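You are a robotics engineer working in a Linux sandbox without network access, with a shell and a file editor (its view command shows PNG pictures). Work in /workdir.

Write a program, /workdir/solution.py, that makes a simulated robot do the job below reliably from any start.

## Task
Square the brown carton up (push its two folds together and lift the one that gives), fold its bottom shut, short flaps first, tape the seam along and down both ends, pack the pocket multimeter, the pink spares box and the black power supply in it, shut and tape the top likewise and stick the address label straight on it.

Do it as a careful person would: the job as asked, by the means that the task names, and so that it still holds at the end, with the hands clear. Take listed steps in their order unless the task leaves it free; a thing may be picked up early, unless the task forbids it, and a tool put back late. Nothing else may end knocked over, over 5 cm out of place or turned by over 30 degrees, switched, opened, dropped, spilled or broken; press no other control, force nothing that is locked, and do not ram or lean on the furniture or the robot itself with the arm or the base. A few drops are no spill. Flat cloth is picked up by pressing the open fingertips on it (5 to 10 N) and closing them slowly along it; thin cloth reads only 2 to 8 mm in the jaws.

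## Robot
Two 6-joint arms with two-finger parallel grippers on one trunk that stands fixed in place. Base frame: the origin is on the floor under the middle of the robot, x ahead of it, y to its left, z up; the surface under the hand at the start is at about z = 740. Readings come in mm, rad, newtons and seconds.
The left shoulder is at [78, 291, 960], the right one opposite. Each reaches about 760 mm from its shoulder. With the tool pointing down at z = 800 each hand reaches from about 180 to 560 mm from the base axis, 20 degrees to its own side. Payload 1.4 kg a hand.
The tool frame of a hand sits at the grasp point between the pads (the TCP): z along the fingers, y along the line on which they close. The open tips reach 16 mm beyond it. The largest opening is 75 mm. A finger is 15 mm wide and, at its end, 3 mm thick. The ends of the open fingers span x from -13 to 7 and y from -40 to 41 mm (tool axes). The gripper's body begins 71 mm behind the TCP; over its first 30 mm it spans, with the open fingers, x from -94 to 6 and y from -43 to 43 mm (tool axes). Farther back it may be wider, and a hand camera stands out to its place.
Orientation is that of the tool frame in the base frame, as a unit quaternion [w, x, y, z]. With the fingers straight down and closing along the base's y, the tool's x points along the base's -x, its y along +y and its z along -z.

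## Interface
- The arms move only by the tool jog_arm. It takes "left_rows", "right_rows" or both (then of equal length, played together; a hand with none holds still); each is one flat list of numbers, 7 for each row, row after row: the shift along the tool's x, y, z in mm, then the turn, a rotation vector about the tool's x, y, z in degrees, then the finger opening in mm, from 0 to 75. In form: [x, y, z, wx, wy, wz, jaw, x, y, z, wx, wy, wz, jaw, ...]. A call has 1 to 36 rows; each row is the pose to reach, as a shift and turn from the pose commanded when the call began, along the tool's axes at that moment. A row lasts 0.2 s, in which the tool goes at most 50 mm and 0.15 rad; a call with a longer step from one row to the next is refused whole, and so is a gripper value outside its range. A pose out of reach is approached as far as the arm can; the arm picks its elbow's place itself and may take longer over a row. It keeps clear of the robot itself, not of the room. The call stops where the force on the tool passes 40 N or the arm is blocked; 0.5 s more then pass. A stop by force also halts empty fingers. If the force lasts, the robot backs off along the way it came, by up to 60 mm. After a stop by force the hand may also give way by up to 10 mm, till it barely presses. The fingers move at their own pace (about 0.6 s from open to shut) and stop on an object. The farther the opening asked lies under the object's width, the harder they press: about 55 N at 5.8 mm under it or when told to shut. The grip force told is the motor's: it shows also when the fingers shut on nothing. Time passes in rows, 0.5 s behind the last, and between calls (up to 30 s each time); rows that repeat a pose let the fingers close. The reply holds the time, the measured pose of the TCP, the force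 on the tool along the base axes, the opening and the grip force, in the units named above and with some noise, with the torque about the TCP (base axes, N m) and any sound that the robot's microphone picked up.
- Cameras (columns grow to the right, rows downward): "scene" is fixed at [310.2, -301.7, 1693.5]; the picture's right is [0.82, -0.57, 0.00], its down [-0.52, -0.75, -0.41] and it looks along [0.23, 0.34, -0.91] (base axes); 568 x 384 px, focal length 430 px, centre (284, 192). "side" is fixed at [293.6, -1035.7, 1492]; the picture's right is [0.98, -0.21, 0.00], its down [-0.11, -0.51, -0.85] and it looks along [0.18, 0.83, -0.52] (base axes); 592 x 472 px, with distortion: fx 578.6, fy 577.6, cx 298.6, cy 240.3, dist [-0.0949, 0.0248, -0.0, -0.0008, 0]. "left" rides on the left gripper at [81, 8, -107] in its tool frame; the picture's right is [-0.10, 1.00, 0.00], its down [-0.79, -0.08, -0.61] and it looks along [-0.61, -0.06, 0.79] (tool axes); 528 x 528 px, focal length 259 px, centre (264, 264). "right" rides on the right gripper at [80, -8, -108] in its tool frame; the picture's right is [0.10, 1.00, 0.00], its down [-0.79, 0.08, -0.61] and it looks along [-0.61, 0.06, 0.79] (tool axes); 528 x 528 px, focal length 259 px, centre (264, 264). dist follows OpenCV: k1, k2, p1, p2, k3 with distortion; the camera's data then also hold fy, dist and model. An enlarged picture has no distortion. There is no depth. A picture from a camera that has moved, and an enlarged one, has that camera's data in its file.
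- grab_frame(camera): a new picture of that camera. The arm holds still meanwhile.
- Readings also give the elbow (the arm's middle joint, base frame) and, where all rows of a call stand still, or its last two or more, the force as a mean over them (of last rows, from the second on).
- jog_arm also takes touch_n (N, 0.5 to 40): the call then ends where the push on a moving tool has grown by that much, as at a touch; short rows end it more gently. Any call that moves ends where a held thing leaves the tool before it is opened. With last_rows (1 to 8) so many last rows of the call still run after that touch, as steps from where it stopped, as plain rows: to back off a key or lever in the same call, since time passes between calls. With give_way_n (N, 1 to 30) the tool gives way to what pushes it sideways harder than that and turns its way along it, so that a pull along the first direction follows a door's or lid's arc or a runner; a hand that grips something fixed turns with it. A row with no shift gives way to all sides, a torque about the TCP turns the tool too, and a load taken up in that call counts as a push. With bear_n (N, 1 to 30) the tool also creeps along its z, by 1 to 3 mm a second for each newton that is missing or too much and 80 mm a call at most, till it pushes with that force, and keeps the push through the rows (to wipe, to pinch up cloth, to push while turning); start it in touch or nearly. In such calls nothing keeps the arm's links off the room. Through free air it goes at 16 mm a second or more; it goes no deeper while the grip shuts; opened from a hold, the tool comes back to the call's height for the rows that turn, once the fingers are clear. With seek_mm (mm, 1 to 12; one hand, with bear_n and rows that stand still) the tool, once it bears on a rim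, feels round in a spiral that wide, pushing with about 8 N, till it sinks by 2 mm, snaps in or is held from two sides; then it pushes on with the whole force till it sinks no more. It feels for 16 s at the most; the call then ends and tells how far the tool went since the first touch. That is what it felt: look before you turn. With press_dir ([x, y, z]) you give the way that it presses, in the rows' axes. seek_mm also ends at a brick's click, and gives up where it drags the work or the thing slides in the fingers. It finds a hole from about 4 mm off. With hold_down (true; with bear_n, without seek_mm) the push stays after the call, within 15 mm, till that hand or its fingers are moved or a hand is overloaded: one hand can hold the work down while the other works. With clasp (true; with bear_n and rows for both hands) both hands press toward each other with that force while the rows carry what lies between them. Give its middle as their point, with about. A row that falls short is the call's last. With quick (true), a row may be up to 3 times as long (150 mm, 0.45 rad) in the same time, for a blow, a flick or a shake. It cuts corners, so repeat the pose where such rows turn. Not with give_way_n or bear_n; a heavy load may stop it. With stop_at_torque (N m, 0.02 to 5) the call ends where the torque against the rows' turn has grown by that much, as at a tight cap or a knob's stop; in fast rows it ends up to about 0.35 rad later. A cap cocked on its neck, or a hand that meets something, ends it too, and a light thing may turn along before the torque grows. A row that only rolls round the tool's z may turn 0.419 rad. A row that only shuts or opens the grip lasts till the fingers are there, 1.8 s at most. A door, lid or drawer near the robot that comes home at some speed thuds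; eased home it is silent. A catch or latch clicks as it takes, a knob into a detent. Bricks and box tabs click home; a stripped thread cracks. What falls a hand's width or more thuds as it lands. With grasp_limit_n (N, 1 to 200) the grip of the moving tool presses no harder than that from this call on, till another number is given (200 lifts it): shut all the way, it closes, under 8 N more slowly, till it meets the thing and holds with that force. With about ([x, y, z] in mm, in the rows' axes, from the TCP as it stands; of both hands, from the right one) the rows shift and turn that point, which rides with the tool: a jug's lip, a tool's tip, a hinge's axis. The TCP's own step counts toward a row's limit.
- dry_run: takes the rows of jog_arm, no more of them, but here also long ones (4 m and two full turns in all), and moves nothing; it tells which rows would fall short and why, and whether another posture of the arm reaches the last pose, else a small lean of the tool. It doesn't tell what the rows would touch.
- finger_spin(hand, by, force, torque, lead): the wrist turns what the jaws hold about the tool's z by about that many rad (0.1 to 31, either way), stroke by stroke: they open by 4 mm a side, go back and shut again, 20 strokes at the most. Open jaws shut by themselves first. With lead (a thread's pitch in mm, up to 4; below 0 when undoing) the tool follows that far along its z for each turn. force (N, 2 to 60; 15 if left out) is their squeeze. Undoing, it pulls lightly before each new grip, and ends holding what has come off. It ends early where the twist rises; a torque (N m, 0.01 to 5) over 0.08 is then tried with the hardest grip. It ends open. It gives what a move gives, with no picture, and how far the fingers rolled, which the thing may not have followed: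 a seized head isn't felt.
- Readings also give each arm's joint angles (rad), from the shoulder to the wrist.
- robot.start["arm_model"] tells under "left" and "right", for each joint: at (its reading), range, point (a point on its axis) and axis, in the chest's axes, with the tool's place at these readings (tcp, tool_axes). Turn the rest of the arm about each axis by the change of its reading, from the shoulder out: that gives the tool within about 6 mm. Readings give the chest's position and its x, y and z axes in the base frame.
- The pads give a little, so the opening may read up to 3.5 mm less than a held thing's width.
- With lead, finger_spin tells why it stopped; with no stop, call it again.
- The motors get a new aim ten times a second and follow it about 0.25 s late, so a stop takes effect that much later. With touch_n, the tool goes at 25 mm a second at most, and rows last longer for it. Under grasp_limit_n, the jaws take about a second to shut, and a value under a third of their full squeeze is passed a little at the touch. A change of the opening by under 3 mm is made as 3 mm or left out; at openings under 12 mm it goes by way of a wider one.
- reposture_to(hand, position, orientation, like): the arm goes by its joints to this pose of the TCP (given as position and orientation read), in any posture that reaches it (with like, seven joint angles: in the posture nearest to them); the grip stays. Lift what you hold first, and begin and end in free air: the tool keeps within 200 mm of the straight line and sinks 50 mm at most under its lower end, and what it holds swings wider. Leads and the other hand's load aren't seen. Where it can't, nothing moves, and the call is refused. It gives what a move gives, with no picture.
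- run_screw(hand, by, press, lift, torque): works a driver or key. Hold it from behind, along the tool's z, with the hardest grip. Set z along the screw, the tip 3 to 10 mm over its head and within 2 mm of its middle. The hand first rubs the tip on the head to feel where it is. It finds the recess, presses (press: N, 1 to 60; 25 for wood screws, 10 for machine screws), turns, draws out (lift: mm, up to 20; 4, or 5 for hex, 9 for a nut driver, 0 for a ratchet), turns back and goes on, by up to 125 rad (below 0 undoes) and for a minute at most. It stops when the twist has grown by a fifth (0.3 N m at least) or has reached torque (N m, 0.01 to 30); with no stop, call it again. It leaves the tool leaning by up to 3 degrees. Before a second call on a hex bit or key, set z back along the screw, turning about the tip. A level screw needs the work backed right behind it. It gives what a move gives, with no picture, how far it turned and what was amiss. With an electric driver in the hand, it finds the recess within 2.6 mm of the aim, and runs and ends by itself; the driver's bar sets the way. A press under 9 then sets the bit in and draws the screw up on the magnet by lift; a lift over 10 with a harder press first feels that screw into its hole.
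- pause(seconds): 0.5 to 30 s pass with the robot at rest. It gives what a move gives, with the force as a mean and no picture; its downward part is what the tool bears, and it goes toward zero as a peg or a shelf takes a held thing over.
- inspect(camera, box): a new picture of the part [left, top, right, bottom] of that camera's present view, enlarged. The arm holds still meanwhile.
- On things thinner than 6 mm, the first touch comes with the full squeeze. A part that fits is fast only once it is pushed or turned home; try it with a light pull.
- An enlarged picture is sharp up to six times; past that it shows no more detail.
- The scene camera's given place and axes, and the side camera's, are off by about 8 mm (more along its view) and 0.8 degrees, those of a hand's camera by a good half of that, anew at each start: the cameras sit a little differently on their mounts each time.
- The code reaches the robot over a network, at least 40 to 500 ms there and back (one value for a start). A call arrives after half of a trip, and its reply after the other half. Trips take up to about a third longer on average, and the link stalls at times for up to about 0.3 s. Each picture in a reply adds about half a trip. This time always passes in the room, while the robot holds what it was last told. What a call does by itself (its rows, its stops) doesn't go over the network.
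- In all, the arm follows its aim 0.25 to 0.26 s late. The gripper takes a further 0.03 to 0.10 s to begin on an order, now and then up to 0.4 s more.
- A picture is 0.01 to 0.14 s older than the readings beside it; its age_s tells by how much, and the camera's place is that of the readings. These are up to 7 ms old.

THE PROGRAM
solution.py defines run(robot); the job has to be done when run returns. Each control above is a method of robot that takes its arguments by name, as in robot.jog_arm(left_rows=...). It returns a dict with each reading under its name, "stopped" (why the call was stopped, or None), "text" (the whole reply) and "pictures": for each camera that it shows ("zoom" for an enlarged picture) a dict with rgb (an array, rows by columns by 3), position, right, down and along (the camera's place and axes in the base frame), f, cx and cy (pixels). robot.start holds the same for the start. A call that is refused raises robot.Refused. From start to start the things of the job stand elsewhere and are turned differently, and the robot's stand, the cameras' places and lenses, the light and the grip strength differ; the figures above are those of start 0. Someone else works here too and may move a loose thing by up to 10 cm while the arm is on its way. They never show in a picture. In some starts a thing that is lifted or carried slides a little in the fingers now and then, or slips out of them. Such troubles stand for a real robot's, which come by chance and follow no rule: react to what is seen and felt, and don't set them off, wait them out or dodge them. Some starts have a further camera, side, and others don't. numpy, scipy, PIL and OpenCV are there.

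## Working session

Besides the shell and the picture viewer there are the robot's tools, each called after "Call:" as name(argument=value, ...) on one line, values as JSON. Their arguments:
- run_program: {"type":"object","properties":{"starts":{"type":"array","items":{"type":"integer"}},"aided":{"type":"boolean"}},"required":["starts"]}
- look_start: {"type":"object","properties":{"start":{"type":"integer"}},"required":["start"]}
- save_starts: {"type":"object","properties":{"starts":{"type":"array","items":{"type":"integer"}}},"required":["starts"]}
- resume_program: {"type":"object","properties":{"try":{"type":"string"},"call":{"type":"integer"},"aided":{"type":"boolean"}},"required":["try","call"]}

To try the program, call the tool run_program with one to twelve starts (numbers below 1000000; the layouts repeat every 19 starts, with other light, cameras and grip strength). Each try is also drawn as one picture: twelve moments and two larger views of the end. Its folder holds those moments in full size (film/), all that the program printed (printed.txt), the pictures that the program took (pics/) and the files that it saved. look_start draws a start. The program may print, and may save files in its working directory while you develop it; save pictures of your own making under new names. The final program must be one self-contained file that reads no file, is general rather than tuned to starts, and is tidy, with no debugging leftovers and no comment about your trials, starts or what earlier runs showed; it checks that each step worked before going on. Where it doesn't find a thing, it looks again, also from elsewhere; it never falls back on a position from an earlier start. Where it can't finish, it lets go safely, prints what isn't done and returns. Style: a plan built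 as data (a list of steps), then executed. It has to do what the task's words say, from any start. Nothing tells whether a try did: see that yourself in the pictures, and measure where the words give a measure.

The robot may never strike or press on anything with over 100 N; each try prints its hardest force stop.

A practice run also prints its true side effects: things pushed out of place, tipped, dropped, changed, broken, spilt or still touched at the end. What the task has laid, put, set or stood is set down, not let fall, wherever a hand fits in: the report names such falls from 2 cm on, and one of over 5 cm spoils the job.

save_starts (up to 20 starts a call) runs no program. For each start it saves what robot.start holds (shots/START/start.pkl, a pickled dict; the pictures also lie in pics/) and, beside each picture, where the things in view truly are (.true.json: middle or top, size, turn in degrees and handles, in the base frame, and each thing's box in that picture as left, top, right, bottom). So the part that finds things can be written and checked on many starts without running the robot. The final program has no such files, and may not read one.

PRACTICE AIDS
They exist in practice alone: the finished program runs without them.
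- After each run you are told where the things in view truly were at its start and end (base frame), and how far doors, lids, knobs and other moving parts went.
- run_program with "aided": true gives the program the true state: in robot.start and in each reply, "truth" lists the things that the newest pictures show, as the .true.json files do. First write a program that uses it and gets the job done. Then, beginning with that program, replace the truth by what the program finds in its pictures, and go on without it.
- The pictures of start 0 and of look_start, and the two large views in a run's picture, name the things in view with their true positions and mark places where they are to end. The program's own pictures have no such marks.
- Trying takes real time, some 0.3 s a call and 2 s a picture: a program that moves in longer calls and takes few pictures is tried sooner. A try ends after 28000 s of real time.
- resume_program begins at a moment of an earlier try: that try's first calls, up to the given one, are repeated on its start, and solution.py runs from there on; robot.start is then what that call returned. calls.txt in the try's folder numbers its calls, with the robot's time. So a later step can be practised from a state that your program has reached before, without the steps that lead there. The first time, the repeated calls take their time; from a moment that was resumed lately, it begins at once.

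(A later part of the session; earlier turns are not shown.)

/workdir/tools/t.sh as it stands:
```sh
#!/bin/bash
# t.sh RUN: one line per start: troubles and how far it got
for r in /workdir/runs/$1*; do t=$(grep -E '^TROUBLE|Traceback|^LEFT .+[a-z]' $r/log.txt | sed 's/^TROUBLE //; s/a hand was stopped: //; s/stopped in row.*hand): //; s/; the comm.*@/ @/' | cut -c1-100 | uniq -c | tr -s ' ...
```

```bash
cd /workdir; sed -n 470,920p src/steps.py
```

```text
            key[side + "_push"] = -face.R[:, 1] * push.force * min(1, (angle - box.folded[push.flap]) / 28)
            key[side + "_jaw"] = push.jaw
        keys.append(key)
    return keys


def fold(job, keys, name, lag):
    """Follow two flaps; give up if they keep a hand back by more than lag."""
    for part in (keys[1:4], keys[4:6], keys[6:8], keys[8:]):
        job.rig.move(*part, speed=65, rest=1)
        note("fold")
        if part[-1] is not keys[-1] and max(norm(job.left.miss), norm(job.right.miss)) > lag:
            raise Trouble(f"the {name} flaps are caught")


def fold_short_flaps(job):
    """Both at once, along the carton's longer diagonal to bring it square, and far past flat, as they spring back."""
    rig = job.rig
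    stages = [(angle, angle) for angle in (10, 25, 45, 65, 85, 105, 120, 135, 143)]
    keys = job.approach(lambda: flap_keys(job, [Push(name, -1.4 * job.box.skew, 56, 4.0, 33) for name in SIDES], stages), job.follow_carton)
    fold(job, keys, "short", 16)
    rig.pause(12)
    rig.move(*[slack(k) for k in keys[-2:4:-1]], speed=100)
    job.know_carton(Carton(job.box.pose, job.box.rim, left=89, right=88))
    job.see_carton(*SIDES, afresh=True)
    if min(job.box.folded["left"], job.box.folded["right"]) < 70:
        raise Trouble("a short flap still stands up")


def tuck_far_flap(job):
    """The long flaps would catch on short ones that stand proud: keep those down, and bend the far flap over them."""
    rig, pinch, back = job.rig, flap_pinch(-78, 45, 65), Pose((0, 0, -70))

    def keys():
        tips, jaws = pointing(job.box.at(0, -34, -9), job.box.t, 22), job.box.flap("far") @ pinch
        return [{"left": jaws @ back, "left_jaw": 30, "right": tips + UP * 110, "right_jaw": 75},
                {"left": jaws, "right": tips + UP * 35}, {"right": tips, "speed": 40}]

    above, beside, down = job.approach(keys, job.follow_carton)
    bent = lambda angle: job.box.flap("far", angle) @ pinch
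    rig.move(beside, down, {"left_jaw": 0, "rows": 5}, speed=80, grasp_limit_n=25)
    note("held", job.left.width)
    rig.move(*[{"left": bent(angle), "left_push": -UP * 3} for angle in (20, 45, 66)], turn=20, rest=25)
    note("tucked")
    rig.move({"left": bent(37), "left_push": UP * 0}, {"left_jaw": 22, "rows": 3}, {"left": bent(37) @ back, "right": above["right"]}, speed=90)
    job.know_carton(job.box.bent(far=36, left=89, right=89))
    job.see_carton(*SIDES, afresh=True)
    if job.box.folded["far"] < 12:
        raise Trouble("the far flap did not bend")


def fold_long_flaps(job):
    """One finger of the left hand lays the far flap flat; the other then backs the far wall while the right hand folds the near flap."""
    rig, far, near = job.rig, Push("far", -14, 44, 7.6, 48, -22, 62), Push("near", -14, 52, 7.6, 48)
    stages = ((50, 4), (62, 6), (76, 6), (90, 6), (90, 22), (90, 45), (90, 65), (90, 80), (90, 92))
    job.left.use(TIP + vec(0, -far.jaw / 2, 0))
    keys = job.approach(lambda: flap_keys(job, (far, near), stages), job.follow_carton)
    t = job.box.t
    for key in keys[5:]:
        key["left"], key["left_push"] = key["left"] - t * 10 * (key is not keys[5]), -t * (key["right_push"] @ t) - UP * 11
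    fold(job, keys, "long", 24)
    rig.pause(10)
    rig.move(*[{"left": a["left"], "right": b["right"], "left_push": UP * 0, "right_push": UP * 0} for a, b in zip(keys[4:1:-1], keys[9:6:-1])],
             raised({"left": keys[2]["left"], "right": keys[7]["right"]}, 25), speed=80)
    job.left.use(TIP)
    job.know_carton(job.box.bent(near=52, far=52))
    job.see_carton(*SIDES, afresh=True)
    if min(job.box.folded["near"], job.box.folded["far"]) < 40:
        raise Trouble("a long flap still stands up")


def hold_flaps(job):
    """Press both long flaps flat with the left hand's open fingers, near the left end."""
    def key(angle, gap, force):
        box = job.box
        _, y, z = box.pose.inv() @ (box.flap("far", angle) @ vec(0, CARD + gap, 56))
        return {"left": pointing(box.pose @ vec(-70, 0, z), box.u, 45), "left_jaw": 2 * y - 3, "left_push": -UP * force}

    job.approach(lambda: [{**key(44, 8, 0), **raised(key(44, 8, 0), 40)}], job.follow_carton)
    job.rig.move(key(44, 8, 0), key(52, 2, 0), key(64, 2, 6), key(80, 2, 12), key(90, 2, 15), speed=40)
    job.know_carton(job.box.bent(**dict.fromkeys(job.box.folded, 90)))


def hold_aside(job, passing):
    """Take the left hand off the seam and let it steady the carton from the far side, clear of the roller's passing poses."""
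    rig, box, hand = job.rig, job.box, job.left
    swept, others = np.vstack([job.right.balls(pose) for pose in passing]), rig.things("carton", "table")
    holds = [pointing(box.at(x, 57, CARD), heading(bearing(box.u) + askew), lean) @ level((0, 0, 0), roll)
             for roll in (0, -6, 6, -12) for lean in (50, 56, 63) for x in (-82, -55) for askew in (-45, -30, -60)]
    hold = max(holds, key=lambda pose: min(hand.reach(pose) / 0.25, apart(hand.balls(pose, 0), swept) / 15,
                                           clearance(hand.balls(pose, 0), others) / 12, 1.2))
    note("aside", box.pose.inv() @ hold.p, hold.R[:, 1] @ UP, hand.reach(hold) * 10, apart(hand.balls(hold, 0), swept), clearance(hand.balls(hold, 0), others))
    rig.move({"left": hand.goal + UP * 8, "left_push": UP * 0}, {"left": hand.goal + UP * 35 - box.u * 15}, speed=60)
    rig.travel("left", hold + UP * 35, 0)
    rig.move({"left": hold - UP * 3}, {"left_push": -UP * 16}, speed=50)


LEGS = {ON_FLAPS: -51, ON_BOTTOM: -46}


def roller_at(box, x, z, tilt):
    """The roller's pose in the plane of the seam; at tilt 0 the gun's nose points down, at more toward the carton's left."""
    return Pose(box.at(x, 0, z), frame(-box.t, x=-UP * cos(tilt) - box.u * sin(tilt)))


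def tape(job):
    """One strip: up the right end, along the seam and down the left end."""
    rig, gun = job.rig, job.right
    wall, top, leg = LONG / 2 + CARD + 12, CARD + 12, LEGS[job.box.rim]

    def key(x, z, tilt, push=(0, 0)):
        return {"right": roller_at(job.box, x, z, tilt), "right_push": job.box.u * push[0] + UP * push[1]}

    def roll(*keys):
        rig.move(*keys, speed=40, rest=1)
        note("tape", job.box.pose.inv() @ gun.pose.p - UP * job.box.rim)

    if not lay_gun_ready(job):
        raise Trouble("the tape gun is out of reach")
    pick_up(job, gun, GUN, handle_grip())
    rig.travel("right", roller_at(job.box, wall + 50, 20, 12))
    hold_flaps(job)
    job.see_held(gun)
    roll(key(wall + 30, leg, 12), key(wall + 8, leg, 12))
    roll(key(wall - 4, leg, 12), key(wall - 4, leg, 12, (-5, 0)))
    roll(key(wall - 4, -16, 12, (-5, 0.7)), key(wall - 4, -5, 12, (-4, 1)))
    if not rig.heard("rip"):
        raise Trouble("the tape does not take on the right end")
    roll(key(wall, 0, 12, (-1, 1)), key(wall - 3, top, 10, (-0.5, 0.5)), key(104, top + 5, 8))
    for _ in range(3):
        if norm(gun.miss) > 4:
            gun.trim()
            roll(key(104, top + 5, 8))
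    roll(key(104, top - 2, 8), key(104, top - 2, 8, (0, -8)))
    gun.bias = np.zeros(6)
    roll(key(85, top, 3, (-1.3, -9)))
    roll(key(55, top, -5, (-1.3, -9)), key(10, top, -10, (-1.3, -9)))
    hold_aside(job, [key(*k)["right"] for k in ((15, top, -10), (-45, top, -28), (-90, top, -50), (-wall, top, -58), (-wall, leg, -58))])
    job.see_held(gun)
    roll(key(-45, top, -28, (-1.5, -9)), key(-90, top, -50, (-1.5, -7)))
    on_top = gun.pose.p[2]
    for x in range(-98, -190, -7):
        roll(key(x, top, -58, (-1.5, -7)))
        if gun.pose.p[2] < on_top - 10:
            break
    roll(key(-3 - wall, -14, -58), key(2 - wall, -14, -58, (6, 0)))
    roll(key(2 - wall, leg, -58, (6, 0)))
    unrolled = rig.heard("rip")
    roll(key(-wall - 15, leg - 2, -50), key(-wall - 30, leg - 4, -30), key(-wall - 80, leg - 4, -20))
    rig.move({"left": job.left.goal + UP * 10, "left_push": UP * 0}, {"left": job.left.goal @ Pose((0, 0, -60))}, speed=80)
    park(job, "left")
    rig.move({"right": gun.goal + UP * 110}, speed=120)
    put_down(job, gun, job.places[GUN])
    if not unrolled:
        raise Trouble("the tape did not take on the left end")
    check_tape(job)
    job.taped.add(job.box.rim)


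def check_tape(job):
    """Each hand looks at its end of the carton: there has to be tape all along the seam and down both ends."""
    seen = collections.defaultdict(list)
    for _ in range(3):
        for side, s, askew in zip(SIDES, (-1, 1), ((-35, 35), (-62, -30))):
            job.step_back(side, job.box.at(s * LONG / 2, 0, -20), 240, (35, 65), bearing(-s * job.box.u) + vec(*askew))
        job.see_carton(*SIDES)
        box = job.box
        parts = {"seam": ([box.at(x, 0, CARD) for x in range(-98, 99, 14)], UP),
                 **{side + " end": ([box.at(s * (LONG / 2 + CARD + 3), 0, z) for z in (-14, -23, -32)], s * box.u) for side, s in zip(SIDES, (-1, 1))}}
        for view, (name, (points, outward)) in itertools.product([job.snapshot(side) for side in SIDES], parts.items()):
            seen[name].append(tape_shows(view, box, np.array(points), outward))
        best = {name: np.fmax.reduce(rows) for name, rows in seen.items()}
        note("orange", *(v * 10 for v in best.values()))
        if all(np.all(v > TAPE_HUE) for v in best.values()):
            return
    for name, v in best.items():
        if np.any(v < TAPE_HUE):
            raise Trouble(f"there is tape missing on the {name}")


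CLASP_AXES = {"left": pointing(UP, vec(1, 0, 0), 66).R, "right": frame((-0.75, 0.5, -0.45), x=(-0.25, -0.8, -0.55))}


def clasp_keys(job, stages):
    """Keys for the closed fingertips of both hands at the carton's end walls; a stage is (carton, point on its axis, gap, force).
    The rest of each hand keeps clear of the plane of its wall."""
    keys = []
    for box, point, gap, force in stages:
        key, half = {}, LONG / 2 + CARD + max(gap, 2)
        swept = [block(Pose(point, box.place.R), (-half, half), (-165, 165), (-165, 165))]
        for side, s in zip(SIDES, (1, -1)):
            want = Pose(point - box.u * s * half, box.place.R @ CLASP_AXES[side])
            want = job.rig.hands[side].ease(want, 0, keys[-1][side] if keys else None, swept)
            key[side], key[side + "_push"] = want - box.u * s * min(gap - 2, 0), box.u * s * force
        keys.append(key)
    return keys


def slide_carton(job):
    """Bring the standing carton to the work place: while it is empty and open by its far flap, else clasped by its ends."""
    if not job.packed and job.box.folded["far"] < 12:
        return stand_up(job)
    moved = lambda part: job.box.moved(job.box.pose.toward(job.work[job.box.rim], part))
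    stages = ((0, 40, 0), (0, 15, 0), (0, -4, 0), *((k / 4, -4, 6) for k in range(5)), (1, 0, 0), (1, 30, 0))
    keys = job.approach(lambda: clasp_keys(job, [(moved(part), moved(part).at(0, 0, -40), *rest) for part, *rest in stages]), job.see_carton)
    job.rig.move(*keys[1:-2], speed=40, turn=15)
    for hand in (job.left, job.right):
        hand.trim(moved(1).u)
    job.rig.move(keys[-3], rest=3)
    note("slid")
    job.left.bias = job.right.bias = np.zeros(6)
    job.rig.move(*keys[-2:], speed=60)
    job.know_carton(moved(1))
    job.see_carton(*SIDES, afresh=True)


def lay_down(job):
    """Clasp the carton off its middle and lift it: it swings between the fingertips, and is set down with its taped end away."""
    rig, clasp, others = job.rig, vec(0, -40, 113), job.rig.things("carton", "table")
    outline = np.vstack([fence(LONG, HIGH + FLAP, z, 4) - (0, FLAP / 2, 0, 0) for z in (10, 80, 160)])
    spots = [level(job.work[ON_BOTTOM] @ vec(0, ahead, 0), yaw) for ahead in range(0, 71, 10) for yaw in (-56, -62, -68)]
    end = lying(max(spots, key=lambda s: min(clearance(carried_along(s, outline), others), 20) - abs(s.p[0] - 470) / 8
                    - abs(bearing(s.R[:, 0]) + 62) / 3), ON_BOTTOM)

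    def stage(part, height, gap=-4, force=8):
        first, last = job.box.pose @ clasp, end.pose @ vec(0, -clasp[1], ON_BOTTOM + FLAP - clasp[2])
        point = (first + (last - first) * part) * vec(1, 1, 0) + UP * (TABLE + height)
        return job.box.moved(job.box.place.toward(end.place, part)), point, gap, force

    stages = ((0, 113, 40, 0), (0, 113, 15, 0), (0, 113, -4, 0), (0, 113), (0.15, 140), (0.35, 170), (0.5, 180), (0.75, 150), (1, 117),
              (1, 117, 0, 0), (1, 120, 30, 0))
    keys = job.approach(lambda: clasp_keys(job, [stage(*s) for s in stages]), job.follow_carton)
    for part in (keys[1:4], keys[4:5], keys[5:7], keys[7:9], keys[9:]):
        rig.move(*part, speed=50, turn=20, rest=3)
        note("roll")
    unturned = job.box.moved(end.place)
    job.know_carton(end)
    job.see_carton(*SIDES, afresh=True, or_else=[Carton(end.place, ON_BOTTOM), unturned])


# Where an item goes on the carton's floor, how it is gripped for that, and how far the hand tilts to fit in between the flaps.
Slot = collections.namedtuple("Slot", "x y lean along tilt")
SLOTS = {METER: Slot(3, 7, 0, 0, 11), SPARES: Slot(-38, 31, -8, 26, 19), SUPPLY: Slot(58, 31, 32, 0, 18)}


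def packing_grips(name):
    return [item_grip(name, SLOTS[name].lean, SLOTS[name].along, turn=turn) for turn in (0, 180)]


def packing_grip(job, name, place):
    return max(((grip_room(job.right, name, place @ g), g) for g in packing_grips(name)), key=lambda g: g[0])


def over_floor(job, x, y, z, tilt):
    return job.box.pose @ Pose((x, y, 2 * CARD + z), rot((1, 0, 0), tilt))


def look_inside(job, name):
    """Look down into the carton for an item; tells whether it is to be seen there."""
    job.approach(lambda: [{"right": over_floor(job, 8, 0, 205, 10) @ pointing(UP * 0, vec(1, 0, 0), -8), "right_jaw": 75}], job.see_carton)
    place = job.box.place
    others = job.box.boxes() + [INSIDE_LOOKS[n].at(place @ p).boxes[0] for n, p in job.packed.items() if n != name]
    sighting = locate([job.snapshot("right")], INSIDE_LOOKS[name], place @ job.packed.get(name, ORIGIN), 90, 90, others)
    if sighting.sure:
        job.packed[name] = place.inv() @ sighting.found
        job.doubted.discard(name)
        job.rig.world.pop(name, None)
        note("inside", job.packed[name].p[:2], bearing(job.packed[name].R[:, 0]))
    return sighting.sure


def hand_over(job, name):
    """Bring an item to where the right hand can grip it for packing; if need be, first to where that hand gets at it at all."""
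    ways = [grip for hand, grip in item_ways(job, name, (0, 12, -12), (0, 15, -15, 30, -30, 45, -45)) if hand is job.right]
    handy = [lambda spot, least=least: packing_grip(job, name, spot)[0] > least for least in (1.8, 1.3)]
    within_reach = lambda spot: any(grip_room(job.right, name, spot @ grip) > 1.7 for grip in ways)
    for _ in range(4):
        if packing_grip(job, name, job.places[name])[0] > 1:
            return
        if not (shift_item(job, name, *handy) or shift_item(job, name, within_reach) or drag_item(job, name)):
            break
    raise Trouble(f"the {name} is out of reach")


def pack(job, name):
    """The right hand lays an item on the carton's floor."""
    rig, hand, slot, width = job.rig, job.right, SLOTS[name], ITEMS[name][1]
    hand_over(job, name)
    grip = packing_grip(job, name, job.places[name])[1]
    pick_up(job, hand, name, grip)
    turn = level((0, 0, 0), 0 if grip.R[0, 0] < 0 else 180)
    key = lambda height: {"right": over_floor(job, slot.x, slot.y, height + width / 2 * sin(slot.tilt), slot.tilt) @ turn}
    job.approach(lambda: [key(190)], job.follow_carton)
    job.see_held(hand)
    if max(np.divide(grip.gap(hand.tool.inv()), (14, 12))) > 1:
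        raise Trouble(f"the {name} has slid in the fingers")
    rig.move(key(180), key(55), speed=70)
    note("in")
    if norm(hand.miss) > 10:
        raise Trouble("the hand is caught in the carton")
    rig.go(key(2), touch_n=15)
    note("down", hand.width)
    if not job.still_holds(hand):
        raise Trouble(f"the {name} has slipped out of the fingers")
    release(job, hand, width + 8)
    rig.move({"right": hand.goal + UP * 185}, speed=90)
    note("out")
    hand.use(TIP)
    job.packed[name] = Pose((slot.x, slot.y, 0))
    job.doubted.discard(name)
    look_inside(job, name)


def meter_extent(job):
    """How far the multimeter reaches toward the carton's far wall."""
    return max((job.packed[METER] @ rectangle(*ITEMS[METER]))[:, 1])


def meter_is_aside(job):
    return len(job.packed) > 1 or meter_extent(job) < 3 * job.nudges - 12


def push_meter_aside(job):
    """The hand gets down only in the far half of the carton: push the multimeter to the near wall, at last by opening the fingers.
    If it lies askew, push the end that stands out."""
    def keys():
        place, behind = job.packed[METER], np.clip(meter_extent(job) + 15, 14, 54)
        x = np.clip(place.p[0] - 4 + 120 * place.R[0, 0] * place.R[1, 0], -16, 30)
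        stages = ((behind, 195, 0), (behind, 11, 0), (10, 11, 0), *((10, 11, jaw) for jaw in (14, 26, 38, 48)), (12, 195, 30))
        return [{"right": over_floor(job, x, y, z, 9 + y / 4) @ pointing(UP * 0, vec(1, 0, 0), (x - 3) / 2.4), "right_jaw": jaw, "rows": 2}
                for y, z, jaw in stages]

    _, down, *pushes, out = job.approach(keys, job.follow_carton)
    job.rig.move(down, speed=70)
    note("beside")
    job.rig.move(*pushes, speed=25)
    note("pushed")
    job.rig.move(out, speed=90)
    job.nudges += 1
    if not look_inside(job, METER):
        raise Trouble("the multimeter is not to be seen in the carton")


def label_grip(swing, camera):
    """The fingertips in the label's axes, above and below the end that stands out from the feeder."""
    return PINCH @ level((0, 0, 0), swing) @ Pose((0, 0, 0), frame((0, 1, 0), x=(camera, 0, 0)))


def label_place(box):
    """Where the label's pinched end belongs: it lies along the seam, on the far flap."""
    return Pose(box.at(PINCH.p[1], 31, CARD), frame(UP, y=box.u))


def laying(box, slope, pitch):
    """The label's pinched end, pitched down, while its free end is at its place; the line between them has this slope."""
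    return (label_place(box) + box.u * (97 - 95.5 * cos(slope)) + UP * 95.5 * sin(slope)).turned(box.t, pitch)


def laying_pitch(job, tool):
    """The least pitch at which the left hand can lay the label that it holds at this point, or None."""
    hand = job.left
    for pitch in range(25, 51, 5):
        poses = [laying(job.box, slope, pitch) @ tool.inv() @ hand.tool + UP * 25 * (slope > 40) for slope in (pitch / 5 + 4, 60)]
        if all(hand.reach(p) > 0.17 and clearance(arm_balls("left", p @ hand.tool.inv(), 0), job.rig.things()) > 6 for p in poses):
            return pitch


def take_label(job):
    rig, hand, tools = job.rig, job.left, []

    def keys():
        place, ways = job.places[LABEL], itertools.product(range(15, 71, 5), range(-45, 31, 15), (-1, 1))
        for pitch, swing, camera in sorted(ways, key=lambda way: way[0] + abs(way[1]) / 2):
            tips, jaw = place @ label_grip(swing, camera).turned((-1, 0, 0), pitch), 18 + pitch / 2
            shifts = (0, 18 - 18 * cos(pitch), 18 * sin(pitch)), (0, 10, 45), (0, 0, 120)
            poses = [tips @ Pose((0, 0, -45)), tips, *(tips + place.R @ shift for shift in shifts)]
            tools.append(TIP @ label_grip(swing, camera).inv() @ PINCH)
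            if all(hand.reach(p) > 0.17 and hand.room(p, jaw, but=(LABEL,), alone=True) > 8 for p in poses) and laying_pitch(job, tools[-1]):
                note("way", pitch, swing, camera, laying_pitch(job, tools[-1]))
                return [{"left": p, "left_jaw": jaw * (k < 2)} for k, p in enumerate(poses)]
        raise Trouble("the label is out of reach")

    _, around, shut, *peeled = job.approach(keys, lambda _: job.see(LABEL, "right", afresh=True))
    job.doubted.add(LABEL)
    rig.move(around, speed=40, rest=0)
    rig.move(shut, speed=20, rest=5, grasp_limit_n=HOLDS[LABEL].force)
    note("pinched", hand.width)
    park(job, "right")
    rig.move(*peeled, speed=40)
    rig.world["feeder"] = rig.world[LABEL][:1]
    job.hold(hand, LABEL, PINCH @ tools[-1].inv())
    job.doubted.discard(LABEL)


def dab(job, along, across=0, jaw=0, tilt=0):
    """Keys by which the right hand presses straight down on the label; rubbing would drag the carton along."""
    hand, box = job.right, job.box
    poses = [pointing(label_place(box) @ vec(across, along, 2), box.t, lean).turned(box.t, tilt) for lean in range(0, 40, 5)]
    pose = next((p for p in poses if hand.reach(p + UP * 60) > 0.25), poses[-1])
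    return [{"right": pose + UP * 12, "right_jaw": jaw}, {"right": pose - UP * 4, "speed": 40},
            {"right_push": -UP * 8, "rows": 2}, {"rows": 4}, {"right_push": UP * 0, "rows": 2}, {"right": pose + UP * 12}]


def lay_label(job):
    """Set the label's free end down first and lay the rest after it; the right hand holds it while the left slips out."""
    rig, hand = job.rig, job.left

    def keys():
        pitch = laying_pitch(job, hand.tool) or 40
        way = [laying(job.box, slope, pitch) for slope in np.linspace(pitch + 18, pitch / 5, 6)]
        return [{"left": pose} for pose in (way[0] + UP * 30, *way)]

    def see(_):
        job.step_back("right", hand.goal @ vec(0, 50, -30), 260, (15, 45))
        job.see_label_held()
        return job.see_carton("right")

    _, above, *down = job.approach(keys, see)
    far, middle = dab(job, 80, tilt=15), dab(job, 47, tilt=15)
    rig.travel("right", far[0]["right"] + UP * 40 + job.box.u * 20, 0)
    rig.move(above, speed=50)
    hand.trim()
    rig.move(*down, speed=30)
    note("laid")
    rig.move(*far, *middle[:4], speed=70)
    note("pressed")
    dsnap("pressed")
    hand.held = hand.carried = None
    job.labelled = 1
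    rig.move({"left": hand.goal + UP * 6, "left_jaw": 14, "rows": 4}, {"left": hand.goal @ Pose((0, -60, 6))}, speed=25)
    hand.use(TIP)
    rig.move(*middle[4:], speed=70)
    note("away")


def press_label(job):
    """Press the label down, along its middle and its edges, and see that it lies flat and straight."""
    park(job, "left")
    job.approach(lambda: [raised(dab(job, 40)[0], 70)], job.see_carton)
    for across in (0, -26, 26):
        job.rig.move(*(key for along in (78, 40, 2) for key in dab(job, along, across, 18)), speed=70)
        note("dabbed")
    for side in SIDES:
        job.step_back(side, job.box.at(), 270, (30, 50))
    job.see_carton(*SIDES)
    place = label_place(job.box)
    sighting, bends = locate_label([job.snapshot(side) for side in SIDES], place, 0)
    note("label", sighting.edges * 100, (place.inv() @ sighting.found).p, np.degrees(rotvec(place.R.T @ sighting.found.R)), bends)
    if not sighting.sure or max(np.abs(bends)) > 6 or max(np.divide(place.gap(sighting.found), (15, 6))) > 1:
        raise Trouble("the label does not lie flat and straight")
    job.labelled = 2
```

```bash
cd /workdir; cat src/rig.py
```

```text
class Trouble(Exception):
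    """A step did not work out."""


class Pose:
    def __init__(self, p, R=np.eye(3)):
        self.p, self.R = np.array(p, float), np.array(R, float)

    def __matmul__(self, other):
        if isinstance(other, Pose):
            return Pose(self.p + self.R @ other.p, self.R @ other.R)
        return np.asarray(other, float) @ self.R.T + self.p

    def __add__(self, shift):
        return Pose(self.p + shift, self.R)

    def __sub__(self, shift):
        return Pose(self.p - shift, self.R)

    def inv(self):
        return Pose(-self.R.T @ self.p, self.R.T)

    def toward(self, other, t):
        return Pose(self.p + (other.p - self.p) * t, self.R @ from_rotvec(rotvec(self.R.T @ other.R) * t))

    def turned(self, axis, deg, about=None):
        about = self.p if about is None else about
        Q = rot(axis, deg)
        return Pose(about + Q @ (self.p - about), Q @ self.R)

    def gap(self, other):
        """Distance (mm) and angle (degrees) to another pose."""
        return norm(other.p - self.p), math.degrees(norm(rotvec(self.R.T @ other.R)))


ORIGIN, TIP = Pose((0, 0, 0)), Pose((3, 0, 16))
SPRINGS = vec(330, 280, 250, 11.5, 14, 10)
PLAY = np.radians(vec(0.035, 0.035, 0.035, 0.4, 0.4, 0.4))
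FOOT_LEAN = np.radians(vec(0, -0.85, 0))
SWEEP = vec(500, 500, 400, 260, 200, 120)


def shoulder(side):
    return vec(60, 300 if side == "left" else -300, 960)


def pose_for(side, q):
    """The pose of the TCP at these joint angles."""
    s = 1.0 if side == "left" else -1.0
    r, n = heading(math.degrees(-s * q[0])), heading(math.degrees(-s * q[0]) + 90)
    fore, pitch, yaw = q[1] + q[2] - FORE_BEND, q[1] + q[2] + q[3], s * (q[4] - math.pi / 2)
    link = r * math.sin(pitch) + UP * math.cos(pitch)
    w = (shoulder(side) + r * (20 + UPPER * math.sin(q[1]) + FORE * math.sin(fore))
         + UP * (UPPER * math.cos(q[1]) + FORE * math.cos(fore)) + link * WRIST)
    z = link * math.cos(yaw) + n * math.sin(yaw)
    x0 = cross(n, link)
    x = x0 * math.cos(q[5]) - s * cross(z, x0) * math.sin(q[5])
    return Pose(w + z * HAND + x * CRANK, np.column_stack([x, cross(z, x), z]))


def own_weight(side, q):
    """The torques (N m) that the arm's own weight puts on its joints."""
    s = 1.0 if side == "left" else -1.0
    upper, fore, pitch = UPPER * math.sin(q[1]), FORE * math.sin(q[1] + q[2] - FORE_BEND), q[1] + q[2] + q[3]
    yaw = s * (q[4] - math.pi / 2)
    hand = (WRIST + 50 * math.cos(yaw)) * math.sin(pitch)
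    return vec(0, 2.95 * upper + 1.72 * fore + hand, 1.72 * fore + hand, hand, 50 * s * math.sin(yaw) * math.cos(pitch), 0) / 102


def jacobian(side, q, tool=TIP):
    """Shift (m) and turn (rad) of the working point for a radian of each joint."""
    at, columns = pose_for(side, q) @ tool, []
    for k in range(6):
        near = pose_for(side, q + np.eye(6)[k] * 1e-4) @ tool
        D = near.R @ at.R.T
        columns.append(vec(*(near.p - at.p) / 1000, D[2, 1], D[0, 2], D[1, 0]) / 1e-4)
    return np.column_stack(columns)


class Flaws:
    """How an arm differs from its readings: the joints' zeros, the place of its foot and the slip of its camera."""
    SPREAD = vec(0.012, 0.012, 0.015, 0.05, 0.025, 0.03, 11, 3, 3, 0.005, 0.005, 0.004, 3, 3, 9, 0.006, 0.006, 0.006)

    def __init__(self, side, x=np.zeros(18)):
        x, foot = x * self.SPREAD, Pose(shoulder(side))
        self.side, self.zero, self.slip = side, x[:6], Pose(x[12:15], from_rotvec(x[15:]))
        self.base = foot @ Pose(x[6:9], from_rotvec(x[9:12] + FOOT_LEAN)) @ foot.inv()

    def true(self, read, strain=lambda q: 0.0):
        """The TCP as it truly is when the motors tell read."""
        q = joints_for(self.side, read.p, read.R)[0] + self.zero
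        return self.base @ pose_for(self.side, q + PLAY * (own_weight(self.side, q) - strain(q)))

    def joints(self, tcp):
        """The true joint angles for a pose of the TCP, and the room left to their limits."""
        tcp = self.base.inv() @ tcp
        return joints_for(self.side, tcp.p, tcp.R, self.zero)


class Hand:
    """One arm: its working point (tool), where that is to be (goal) and what it is to exert there (push)."""

    def __init__(self, side, rig):
        self.side, self.rig = side, rig
        self.tool, self.load, self.held, self.carried = TIP, None, None, None
        self.flaws, self.push, self.bias = Flaws(side), np.zeros(3), np.zeros(6)
        self.aim, self.goal, self.astray = self.read, self.pose, False
        self.jaw = float(np.clip(self.width, 0, 75))

    @property
    def other(self):
        return self.rig.right if self is self.rig.left else self.rig.left

    @property
    def read(self):
        """The TCP as the motors tell it."""
        return Pose(self.rig.now[self.side + "_position"], from_quat(self.rig.now[self.side + "_orientation"]))

    @property
    def pose(self):
        """The working point as it truly is."""
        return self.flaws.true(self.read, lambda q: self.strain(q, self.push)) @ self.tool

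    @property
    def width(self):
        return self.rig.now[self.side + "_grip_width"]

    @property
    def force(self):
        return np.array(self.rig.now[self.side + "_force"])

    @property
    def miss(self):
        return self.pose.p - self.goal.p

    def use(self, tool, load=None):
        """Work with another point of the hand; load is the weight (N) it carries and its place from that point."""
        self.goal = self.goal @ self.tool.inv() @ tool
        self.tool, self.load, self.bias = tool, load, np.zeros(6)

    def joints(self, pose):
        return self.flaws.joints(pose @ self.tool.inv())[0]

    def posed(self, q):
        return self.flaws.base @ pose_for(self.side, q) @ self.tool

    def reach(self, pose):
        return self.flaws.joints(pose @ self.tool.inv())[1]

    def balls(self, pose=None, jaw=None):
        return arm_balls(self.side, (pose or self.goal) @ self.tool.inv(), self.jaw if jaw is None else jaw, self.carried)

    def room(self, pose, jaw=None, but=(), alone=False):
        """How far the arm would be from the things around it and, unless alone, from the other arm."""
        balls = self.balls(pose, jaw)
        room = clearance(balls, self.rig.things(*but))
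        room = min(room, np.min(balls[:-FOREARM_BALLS, 0] - balls[:-FOREARM_BALLS, 3]) - TRUNK_FRONT)
        return room if alone else min(room, apart(balls, self.other.balls()) - 10)

    def ease(self, pose, jaw, near, carton, beside=None):
        """Turn a pose about its working point no more than it takes to be in reach and clear of things and of the balls beside it."""
        boxes = [b for b in self.rig.things("carton") + carton if b.distance(pose.p) < 420]
        turned = lambda w: Pose(pose.p, pose.R @ from_rotvec(w))

        def lacks(w):
            balls = self.balls(turned(w), jaw)
            need = np.minimum(0.16 * np.linalg.norm(balls[:, :3] - pose.p, axis=1) - 4, 10) + balls[:, 3]
            rooms = [b.distance(balls[:, :3]) for b in boxes]
            if beside is not None:
                rooms.append(np.min(cdist(balls[:, :3], beside[:, :3]) - beside[:, 3], axis=1))
            return np.concatenate([w * 12, [150 * max(0.0, 0.17 - self.reach(turned(w)))], np.maximum(need - np.min(rooms, axis=0), 0)])

        first = np.zeros(3) if near is None else rotvec(pose.R.T @ near.R)
        return turned(least_squares(lacks, first, x_scale=0.1, max_nfev=25, ftol=1e-3).x)

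    def strain(self, q, push):
        """The joint torques that it takes to exert push and to bear the load."""
        if not self.load and not push.any():
            return np.zeros(6)
        weight, place = self.load or (0.0, np.zeros(3))
        torque = cross((pose_for(self.side, q) @ self.tool).R @ place / 1000, UP * weight)
        return jacobian(self.side, q, self.tool).T @ vec(*push + UP * weight, *torque)

    def command(self, goal, push):
        """The TCP pose to ask for, so that the springy joints leave the working point at goal."""
        q = self.joints(goal)
        give = self.strain(q, push) * (1 / SPRINGS + PLAY) - PLAY * own_weight(self.side, q)
        return pose_for(self.side, q - self.flaws.zero + self.bias + give)

    def trim(self, *held, gain=0.9):
        """Correct for what the hand missed its goal by, except along the directions in which something holds it."""
        for n in held:
            self.goal = self.goal + n * (n @ self.miss)
        q = self.joints(self.goal)
        J = jacobian(self.side, q, self.tool)
        slip = vec(*-self.miss / 1000, *rotvec(self.goal.R @ self.pose.R.T))
        free = np.eye(6) - sum(np.outer(vec(*n, 0, 0, 0), vec(*n, 0, 0, 0)) for n in held)
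        give = free @ (J / SPRINGS) @ J.T @ free
        self.bias = self.bias + gain * J.T @ np.linalg.solve(give + np.eye(6) * 1e-5, free @ slip) / SPRINGS


class Rig:
    """The robot, moved by poses in the base frame."""

    def __init__(self, robot):
        self.robot, self.now = robot, robot.start
        self.left, self.right = Hand("left", self), Hand("right", self)
        self.hands = {"left": self.left, "right": self.right}
        self.world = {"table": [TABLE_TOP], "stand": STAND}

    def things(self, *but):
        return [box for name, boxes in self.world.items() if name not in but for box in boxes]

    def heard(self, sound):
        return bool(re.search(rf"^heard.*\b{sound}\b", self.now["text"], re.MULTILINE))

    def go(self, *keys, speed=200.0, turn=40.0, rest=2, **options):
        """Move through keys ({side: pose, side_push: force, side_jaw: opening}); returns why it stopped, or None."""
        hands = [h for s, h in self.hands.items() if any(k.startswith(s) for key in keys for k in key)]
        rows = {h.side: [] for h in hands}
        last = {h.side: h.aim for h in hands}
        for key in keys:
            ends = {h.side: (key.get(h.side, h.goal), key.get(h.side + "_push", h.push)) for h in hands}
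            gaps = [h.goal.gap(ends[h.side][0]) for h in hands]
            parts = max([1] + [math.ceil(max(d / 120, a / 25)) for d, a in gaps])
            for k in range(1, parts + 1):
                aims = {h.side: h.command(h.goal.toward(ends[h.side][0], k / parts),
                                          h.push + (ends[h.side][1] - h.push) * k / parts) for h in hands}
                step, swing = min(48.0, key.get("speed", speed) * 0.2), min(8.2, key.get("turn", turn) * 0.2)
                n = max([key.get("rows", 1)] + [math.ceil(max(d / step, a / swing) - 1e-6)
                                                for d, a in (last[s].gap(aims[s]) for s in aims)])
                for h in hands:
                    jaw = key.get(h.side + "_jaw", h.jaw)
                    rows[h.side] += [(last[h.side].toward(aims[h.side], (i + 1) / n), jaw) for i in range(n)]
                last = aims
            for h in hands:
                h.goal, h.push = ends[h.side]
                h.jaw = key.get(h.side + "_jaw", h.jaw)
        return self.play({s: r + r[-1:] * rest for s, r in rows.items()}, **options)

    def move(self, *keys, **options):
        why = self.go(*keys, **options)
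        if why:
            raise Trouble(f"a hand was stopped: {why}")

    def play(self, rows, **options):
        for first in range(0, max(len(r) for r in rows.values()), 36):
            args = {}
            for s, r in rows.items():
                back, flat = self.hands[s].aim.inv(), []
                for pose, jaw in r[first:first + 36]:
                    step = back @ pose
                    flat += [*step.p, *np.degrees(rotvec(step.R)), np.clip(jaw, 0, 75)]
                args[s + "_rows"] = [round(float(x), 4) for x in flat]
            self.now = self.robot.jog_arm(**args, **options)
            short = [float(a) + 100 * float(b) for a, b in re.findall(r"short by ([\d.]+) mm and ([\d.]+) rad", self.now["text"])]
            why = self.now["stopped"] or ("out of reach" if max(short, default=0) > 9 else None)
            for s, r in rows.items():
                hand = self.hands[s]
                hand.astray = hand.astray or bool(why or short)
                hand.aim = hand.read if why else r[first:first + 36][-1][0]
                if why:
                    hand.push, hand.bias = np.zeros(3), np.zeros(6)
                    hand.goal = hand.pose
            if why:
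                return why
        return None

    def way(self, side, goal, jaw):
        """Poses that lead the hand to goal through free air: trees grown in the joints from both ends, then straightened."""
        hand, dice = self.hands[side], np.random.default_rng(0)
        jaw = max(jaw, hand.jaw)
        ends = [hand.joints(p) for p in (hand.goal, goal)]
        rooms = [hand.room(p, jaw) - 2 for p in (hand.goal, goal)]
        length = lambda a, b: np.linalg.norm((a - b) * SWEEP, axis=-1)
        steps = lambda a, b: np.linspace(a, b, 2 + int(length(a, b) / 18))[1:]

        def free(q):
            needs = [max(r, r * math.exp(-length(q, e) / 120)) + 0.08 * length(q, e) for r, e in zip(rooms, ends)]
            return hand.room(hand.posed(q), jaw) >= min(22.0, *needs)

        def grow(tree, to):
            route = min(tree, key=lambda route: length(route[-1], to))
            for q in itertools.takewhile(free, steps(route[-1], to)):
                route = route + [q]
                tree.append(route)
            return route

        trees = [[[q]] for q in ends]
        routes = [grow(trees[0], ends[1]), [ends[1]]]
        for k in itertools.count():
            if length(routes[0][-1], routes[1][-1]) < 1e-6:
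                break
            if k > 1500:
                raise Trouble(f"no free way for the {side} hand")
            q = ends[0] + (ends[1] - ends[0]) * dice.uniform() + dice.normal(0, 0.25 + min(k, 300) / 600, 6)
            routes[k % 2] = grow(trees[k % 2], np.clip(q, LIMITS[:, 0] + 0.25, LIMITS[:, 1] - 0.15))
            routes[1 - k % 2] = grow(trees[1 - k % 2], routes[k % 2][-1])
        route = routes[0] + routes[1][-2::-1]
        for _ in range(40 if k else 0):
            i, j = sorted(dice.integers(0, len(route), 2))
            if j > i + 2 and all(free(q) for q in steps(route[i], route[j])):
                route[i + 1:j + 1] = list(steps(route[i], route[j]))
        return [hand.posed(q) for q in route[2:-1:2]] + [goal]

    def travel(self, side, goal, jaw=None, speed=230.0, **options):
        """Move one hand through free air."""
        hand = self.hands[side]
        jaw = hand.jaw if jaw is None else jaw
        hand.bias = np.zeros(6)
        keys = [{side: p, side + "_push": np.zeros(3), side + "_jaw": jaw} for p in self.way(side, goal, jaw)]
        self.move(*keys, speed=speed, **options)
        if hand.astray:
            with contextlib.suppress(self.robot.Refused):
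                self.now = self.robot.reposture_to(hand=side, position=hand.aim.p.tolist(), orientation=to_quat(hand.aim.R),
                                                   like=self.now[side + "_joint angles"])
                hand.astray = False

    def let_go(self, *sides):
        """Stop pushing, and leave the hands where they are."""
        for side in sides:
            self.hands[side].bias = np.zeros(6)
        self.go({**{s: Pose(self.hands[s].pose.p, self.hands[s].goal.R) for s in sides}, **{s + "_push": np.zeros(3) for s in sides}},
                speed=80, rest=0)

    def grip(self, side, opening, **options):
        return self.go({side + "_jaw": opening}, rest=1, **options)

    def pause(self, seconds=0.5):
        self.now = self.robot.pause(seconds=seconds)
```

```bash
cd /workdir; cat src/look.py; tools/t.sh 075
```

```text
EYE = Pose((81, 0, -107), rot((0, -1, 0), 20))
SURVEY = {"left": [(300, 200), (480, 240), (620, 150), (340, 0), (560, 20), (420, -150), (640, -130)],
          "right": [(430, -590), (600, -520), (300, -330), (640, -300), (400, -130), (640, -100), (500, 60)]}
UNKNOWN = [block(ORIGIN, (150, 1100), (-900, 900), (TABLE, TABLE + 90)),
           block(ORIGIN, (615, 1100), (-900, 900), (TABLE, TABLE + 280))]


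def viewpoints(hand, target, distance, dice, slant=(0, 50), toward=(0, 360), count=10):
    """Free poses from which the hand's camera looks at a target; slant and toward are ranges for the line of sight."""
    poses = []
    for _ in range(1500):
        lean = dice.uniform(*slant)
        sight = heading(dice.uniform(*toward)) * sin(lean) - UP * cos(lean)
        eye = Pose(target - sight * distance * dice.uniform(0.8, 1.2), frame(sight, x=heading(dice.uniform(0, 360)) + UP * 0.3))
        pose = eye @ EYE.inv() @ hand.tool
        if hand.reach(pose) > 0.25 and hand.room(pose, 75) > 25:
            poses.append(pose)
            if len(poses) == count:
                break
    return poses


def survey_poses(hand, dice):
    """Poses that show all of the hand's side of the table, with the joints as differently bent as can be, in a short round."""
    chosen = [hand.goal]
    for x, y in SURVEY[hand.side] * 2:
        bent = np.array([hand.joints(p) for p in chosen])
        novelty = lambda pose: np.min(np.linalg.norm((bent - hand.joints(pose)) * vec(1.3, 1, 1, 1, 1, 0.5), axis=1))
        chosen += sorted(viewpoints(hand, vec(x, y, TABLE), 380, dice, count=6), key=novelty)[-1:]
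    route = [chosen.pop(0)]
    while chosen:
        chosen.sort(key=lambda pose: norm((hand.joints(pose) - hand.joints(route[-1])) * SWEEP))
        route.append(chosen.pop(0))
    return route[1:]


class Job:
    """The robot, and what is known about the things on the table."""

    def __init__(self, rig):
        self.rig, self.left, self.right = rig, rig.left, rig.right
        self.places, self.box, self.dice, self.attempt = {}, None, np.random.default_rng(1), 0
        self.edge = self.brink = self.work = self.kept_free = self.gun_home = None
        self.doubted, self.taped, self.packed = set(), set(), {}
        self.tidy, self.nudges, self.labelled = False, 0, 0

    def know(self, name, place):
        self.places[name], self.rig.world[name] = place, [b.at(place) for b in BODIES[name]]

    def know_carton(self, box):
        self.box, self.rig.world["carton"] = box, box.boxes()
        self.rig.world.pop(FLAT, None)
        self.doubted.discard(FLAT)

    def hold(self, hand, name, grip):
        """The hand has a thing in its fingers; grip is the TCP in the thing's axes."""
        self.rig.world.pop(name, None)
        hand.held, hand.carried = name, carried_along(grip.inv(), HOLDS[name].balls)
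        hand.use(grip.inv() @ HOLDS[name].point, HOLDS[name].load)

    def still_holds(self, hand):
        return hand.width > HOLDS[hand.held].width - 10

    def see_held(self, hand):
        """Find how the thing lies in the fingers now, and go by that if it has slid."""
        if not self.still_holds(hand):
            raise Trouble(f"the {hand.held} has slipped out of the fingers")
        grip = HOLDS[hand.held].point @ hand.tool.inv()
        spread = (3, 0.5 if hand.held == GUN else 3, 3, 1)
        sighting = locate_held(self.snapshot(hand.side, bare=True), CLOSE_LOOKS[hand.held], hand.pose @ hand.tool.inv(), grip, spread)
        note("held", sighting.edges * 100, (sighting.found.inv() @ grip).p, np.degrees(rotvec(sighting.found.R.T @ grip.R))[1])
        if sighting.sure and max(np.divide(grip.gap(sighting.found), (3, 2))) > 1:
            self.hold(hand, hand.held, sighting.found)

    def see_label_held(self):
        """Find, with the right hand's camera, how the label hangs in the left hand's fingers."""
        hand = self.left
        sighting, _ = locate_label([self.snapshot("right", bare=True)], hand.pose, 12)
        note("hangs", sighting.edges * 100, (hand.pose.inv() @ sighting.found).p, np.degrees(rotvec(hand.pose.R.T @ sighting.found.R))[2])
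        if not sighting.sure:
            raise Trouble("the label is not to be seen in the fingers")
        hand.use(hand.tool @ hand.pose.inv() @ sighting.found)

    def snapshot(self, side, bare=False):
        rig, hand = self.rig, self.rig.hands[side]
        picture = rig.robot.grab_frame(camera=side)["pictures"][side]
        balls = np.vstack([arm_balls(h.side, h.pose @ h.tool.inv(), h.width, None if bare else h.carried) for h in rig.hands.values()])
        return View(picture, side, hand.read, hand.pose @ hand.tool.inv(), hand.flaws.slip, balls, rig.world.get("carton", ()))

    def step_back(self, side, target, distance, slant=(15, 50), toward=(0, 360)):
        """Bring a hand's camera to a near-by place from which the other arm does not hide the target."""
        hand = self.rig.hands[side]

        def cost(pose):
            sight = string_of_balls(target, (pose @ hand.tool.inv() @ EYE).p, 40)
            return norm((hand.joints(pose) - hand.joints(hand.goal)) * SWEEP) - 8 * min(apart(sight, hand.other.balls()), 30)

        if poses := viewpoints(hand, target, distance, self.dice, slant, toward):
            with contextlib.suppress(Trouble):
                self.rig.travel(side, min(poses, key=cost))

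    def glances(self, target, distance, sides, afresh):
        """Views of a target: from where the hands are, then from farther and farther off."""
        if not afresh:
            yield [self.snapshot(side) for side in sides]
        for factor in (1, 1.1, 1.3):
            for side in sides:
                self.step_back(side, target, distance * factor)
            yield [self.snapshot(side) for side in sides]

    def sweep(self):
        """Views of all of the table."""
        views = []
        for side, hand in self.rig.hands.items():
            for x, y in () if hand.held else SURVEY[side]:
                self.step_back(side, vec(x, y, TABLE), 400)
                views.append(self.snapshot(side))
        yield views

    def see(self, name, *sides, afresh=False):
        """Find a thing anew, near its place or else anywhere; returns how far it is from where it was thought to be."""
        old, others, seen = self.places[name], self.rig.things(name, "table"), []
        moved, clear = lambda sighting: norm(np.multiply(old.gap(sighting.found), (1, 2))), 0.3 if name == FLAT else 0.42
        for views in itertools.chain(self.glances(self.rig.world[name][0].pose.p, 380 if name == FLAT else 300, sides, afresh), self.sweep()):
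            sighting, seen = locate(views, LOOKS[name], old, 40, 15, others), seen + views
            if not sighting.sure or moved(sighting) > 20 or sighting.edges < clear:
                sighting = locate(seen, LOOKS[name], old, min(100 + 50 * len(seen), 450), 90 if name in ITEMS else 180, others)
            if sighting.sure and (moved(sighting) < 20 or sighting.edges > clear):
                self.know(name, sighting.found)
                self.doubted.discard(name)
                return moved(sighting)
        raise Trouble(f"the {name} is not to be seen")

    def see_carton(self, *sides, afresh=False, or_else=(), trust=1.0):
        """Find the opened carton anew, as it is thought to be or else in one of the other given ways."""
        old, others = self.box, self.rig.things("carton", "table")
        for k, views in enumerate(self.glances(old.place.p + UP * 110, 370, sides, afresh)):
            sighting = max((locate_carton(views, box, 120 + 40 * k, 30 + 20 * k, others, trust) for box in (old, *or_else)), key=lambda s: s.merit)
            moved = norm(np.multiply(old.pose.gap(sighting.found.pose), (1, 2)))
            if sighting.doubt < (0.6 if moved > 10 else 1.2) and sighting.edges > (0.33 if moved > 10 else 0.25):
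                self.know_carton(sighting.found)
                return moved
        raise Trouble("the carton is not to be seen")

    def in_place(self):
        """Whether the carton stands where the hands can work on it."""
        work, place = self.work[self.box.rim], self.box.place
        nearer = (work @ vec(-310, 0, 0) - place @ vec(-310, 0, 0))[0] if self.box.rim == ON_BOTTOM and len(self.taped) < 2 else 0
        return self.box.stands and max(np.divide(work.gap(place), (28, 10))) < 1 and nearer < 13

    def follow_carton(self, *sides):
        moved = self.see_carton(*sides)
        if moved > 10 and not self.in_place():
            raise Trouble("the carton has been moved")
        return moved

    def approach(self, keys_for, see):
        """Bring the hands to the first of some keys, look again from there, and follow if the thing has moved."""
        moved = math.inf
        for _ in range(5):
            if not (keys := keys_for()):
                raise Trouble("the thing is out of reach")
            sides = [side for side in SIDES if side in keys[0]]
            for side in sides:
                hand = self.rig.hands[side]
                if side == sides[0] and apart(hand.balls(keys[0][side]), hand.other.balls()) < 12:
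                    park(self, hand.other.side)
                self.rig.travel(side, keys[0][side], keys[0].get(side + "_jaw", 0))
            if moved < 10:
                return keys
            moved = see(*sides)
        raise Trouble("the thing does not stay in its place")


def survey(job):
    """Look the table over from many sides, learn from that how the arms differ from their readings, and find the things."""
    rig, views = job.rig, []
    rig.world["unknown"] = UNKNOWN
    park(job, *SIDES)
    for side in SIDES:
        for pose in survey_poses(rig.hands[side], job.dice):
            rig.travel(side, pose, 75)
            views.append(job.snapshot(side))
        park(job, side)
    flaws = calibrate(views)

    def find(name):
        for view in views:
            view.pose = view.place(flaws[view.side])
        x, y, *reach = ZONES[name]
        sighting = locate(views, LOOKS[name], level((x, y, TABLE), -90), reach, 90 if name in (*ITEMS, LEAFLET) else 180)
        if not sighting.sure:
            raise Trouble(f"the {name} is not to be seen")
        return sighting.found

    flat = find(FLAT)
    shape = lambda x: LOOKS[FLAT].at(flat @ level(x[:3], x[3]))
    (_, _, rise, _), _ = refine(best_views(views, shape(np.zeros(4)), 16), shape, np.zeros(4), (5, 5, 5, 1))
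    for side, hand in rig.hands.items():
        flaws[side].base = flaws[side].base - UP * rise
        hand.flaws = flaws[side]
        hand.goal = hand.pose
    for name in LOOKS:
        job.know(name, find(name))
    (job.edge, job.brink), job.gun_home = table_edges(views), job.places[GUN]
    del rig.world["unknown"]
114 label t=1417 
115 label t=1364 
116 label t=1558  1 pp the force on the tool changed by as much as was asked @pack:757>hand_over:749>shift_item:251>shif;
117 label t=1508  1 room the force on the tool changed by as much as was asked @make_room:274>clear_away:269>move_aside:; 1 short a short flap still stands up @fold_short_flaps:496;
118 label t=1626  1 long2 the long flaps are caught @fold_long_flaps:530>fold:482;
119 label t=1495  1 pp the pink spares box is not in the fingers @pack:759>pick_up:105;
120 label t=1449  1 room the black power supply is not in the fingers @make_room:274>clear_away:269>move_aside:266>shift;
121 label t=1581 
122 label t=1557  1 long2 the long flaps are caught @fold_long_flaps:530>fold:482;
123 label t=1430 
124 label t=1485  1 long2 the long flaps are caught @fold_long_flaps:530>fold:482;
125 label t=2042  1 pp the pink spares box is not in the fingers @pack:759>pick_up:105; 4 pp the force on the tool changed by as much as was asked @pack:757>hand_over:749>shift_item:251>shif;
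```

```bash
cd /workdir; cat tools/l.sh; grep -n "TROUBLE" -B14 runs/075_start117/log.txt | cut -c1-190 | head -60
```

```text
#!/bin/bash
# l.sh RUN [from-pattern] [to-pattern]: compact log
for d in /workdir/runs/$1*; do echo "== ${d##*/}"; sed -n "/${2:-.}/,/${3:-ZZZZ}/p" $d/log.txt | sed -E "s/ (${X:-lB|rB|fB|kB|lw})=[0-9-]+//g; s/ (kt|ft|lt|rt)=-?[0-3]\b//g; s/rip(, rip)+/rip+/; s/ +/ /g" | cut -c1-${W:-140}; grep -A14 Traceback $d/printed.txt | tail -5; done
1-survey edge 206.0 368.0 worst 2.7
2-MARK survey call 61 t=145
3-MARK share call 61 t=145
4-   see gun p29 e0.64 c0.78 d0.4  moved [1.5 0.1] err [ 0.3 -3.7] 0.0
5-took tape gun 21.8  lm0,0,-1 F1,0,1 rm0,0,1 F0,0,1 lw=2 C 360 -172 742 -93 0
6-held 67.6 [-0.3  0.3  0.5] -1.0  lm0,0,-1 F0,0,0 rm2,-3,3 F0,0,-6 lw=2 C 360 -172 742 -93 0
7-held 72.4 [0.2 0.4 0.4] -0.9  lm0,0,-1 F1,0,0 rm1,-2,2 F-4,5,-4 lw=2 C 360 -172 742 -93 0
8-   see gun p32 e0.66 c0.70 d0.4  moved [4.2 0. ] err [ 2.2 -3.4] 0.1
9-   see pink p33 e0.60 c0.77 d0.4  moved [0.6 0.4] err [0.2 0.2] -0.2
10-   !! call 82 stopped in row 7 (left hand): the force on the tool changed by as much as was asked; the commanded pose now lies on the row's line, as far along as the tool got []
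11:TROUBLE room a hand was stopped: stopped in row 7 (left hand): the force on the tool changed by as much as was asked; the commanded pose now lies on the row's line, as far along as the to
--
32-   see box p47 e0.53 d0.1  moved [6.4 0.6] err [ 0.9 -0.6] -0.5 skew -3/-2 [ 0 -1 -2  1] lw=92 1s
33-MARK square call 148 t=397
34-   see box p49 e0.65 d0.5  moved [1.7 0.3] err [0.1 0.3] -0.2 skew -3/-2 [ 0 -1 -1  1] lw=92 1s
35-carry [ 0.  0. 15.] 0.0 0.0  lm-1,-1,0 F0,1,0 rm1,2,0 F0,-1,0 lw=92 C 362 -167 742 -93 0
36-pinch 3.1  lm0,2,-3 F-2,3,-1 rm1,2,0 F1,0,0 kB=-2 lw=89 C 389 -161 807 -95 33
37-down 3.1  lm2,0,2 F4,-3,4 rm1,1,0 F0,0,0 lw=89 C 346 -212 864 -55 90
38-   see box p50 e0.51 d0.1  moved [3.9 0.5] err [ 0.7 -1.5] -0.4 skew 0/1 [-1 -1 -1  1] ft=1 lw=89 1s
39-MARK stood call 161 t=438
40-   see box p52 e0.61 d0.1  moved [1.  0.1] err [-0.1 -0.9] -0.3 skew 1/1 [-2  0 -1  0] ft=1 lw=89 1s
41-fold  lm0,0,-1 F0,1,2 rm1,-3,-2 F5,-3,2 ft=1 lB=27 lw=89 rB=25 C 345 -213 864 -55 90
42-fold  lm-2,3,-1 F2,0,5 rm3,-3,-1 F3,-2,4 ft=1 lB=60 lw=89 rB=59 C 345 -213 864 -55 90
43-fold  lm-2,4,-4 F1,-1,4 rm4,-4,-2 F-2,-1,3 ft=1 lB=108 lw=89 rB=102 C 345 -213 864 -55 90
44-fold  lm-5,7,-3 F-3,3,1 rm6,-1,-1 F3,2,2 ft=1 lB=150 lw=89 rB=140 C 345 -212 864 -55 90
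45-   see box p54 e0.51 d0.1  moved [0.9 0.2] err [-0.7  0.5] -0.5 skew 1/1 [32 85  0 -1] ft=1 lB=92 lw=89 rB=85 2s
46:TROUBLE short a short flap still stands up @fold_short_flaps:496
```

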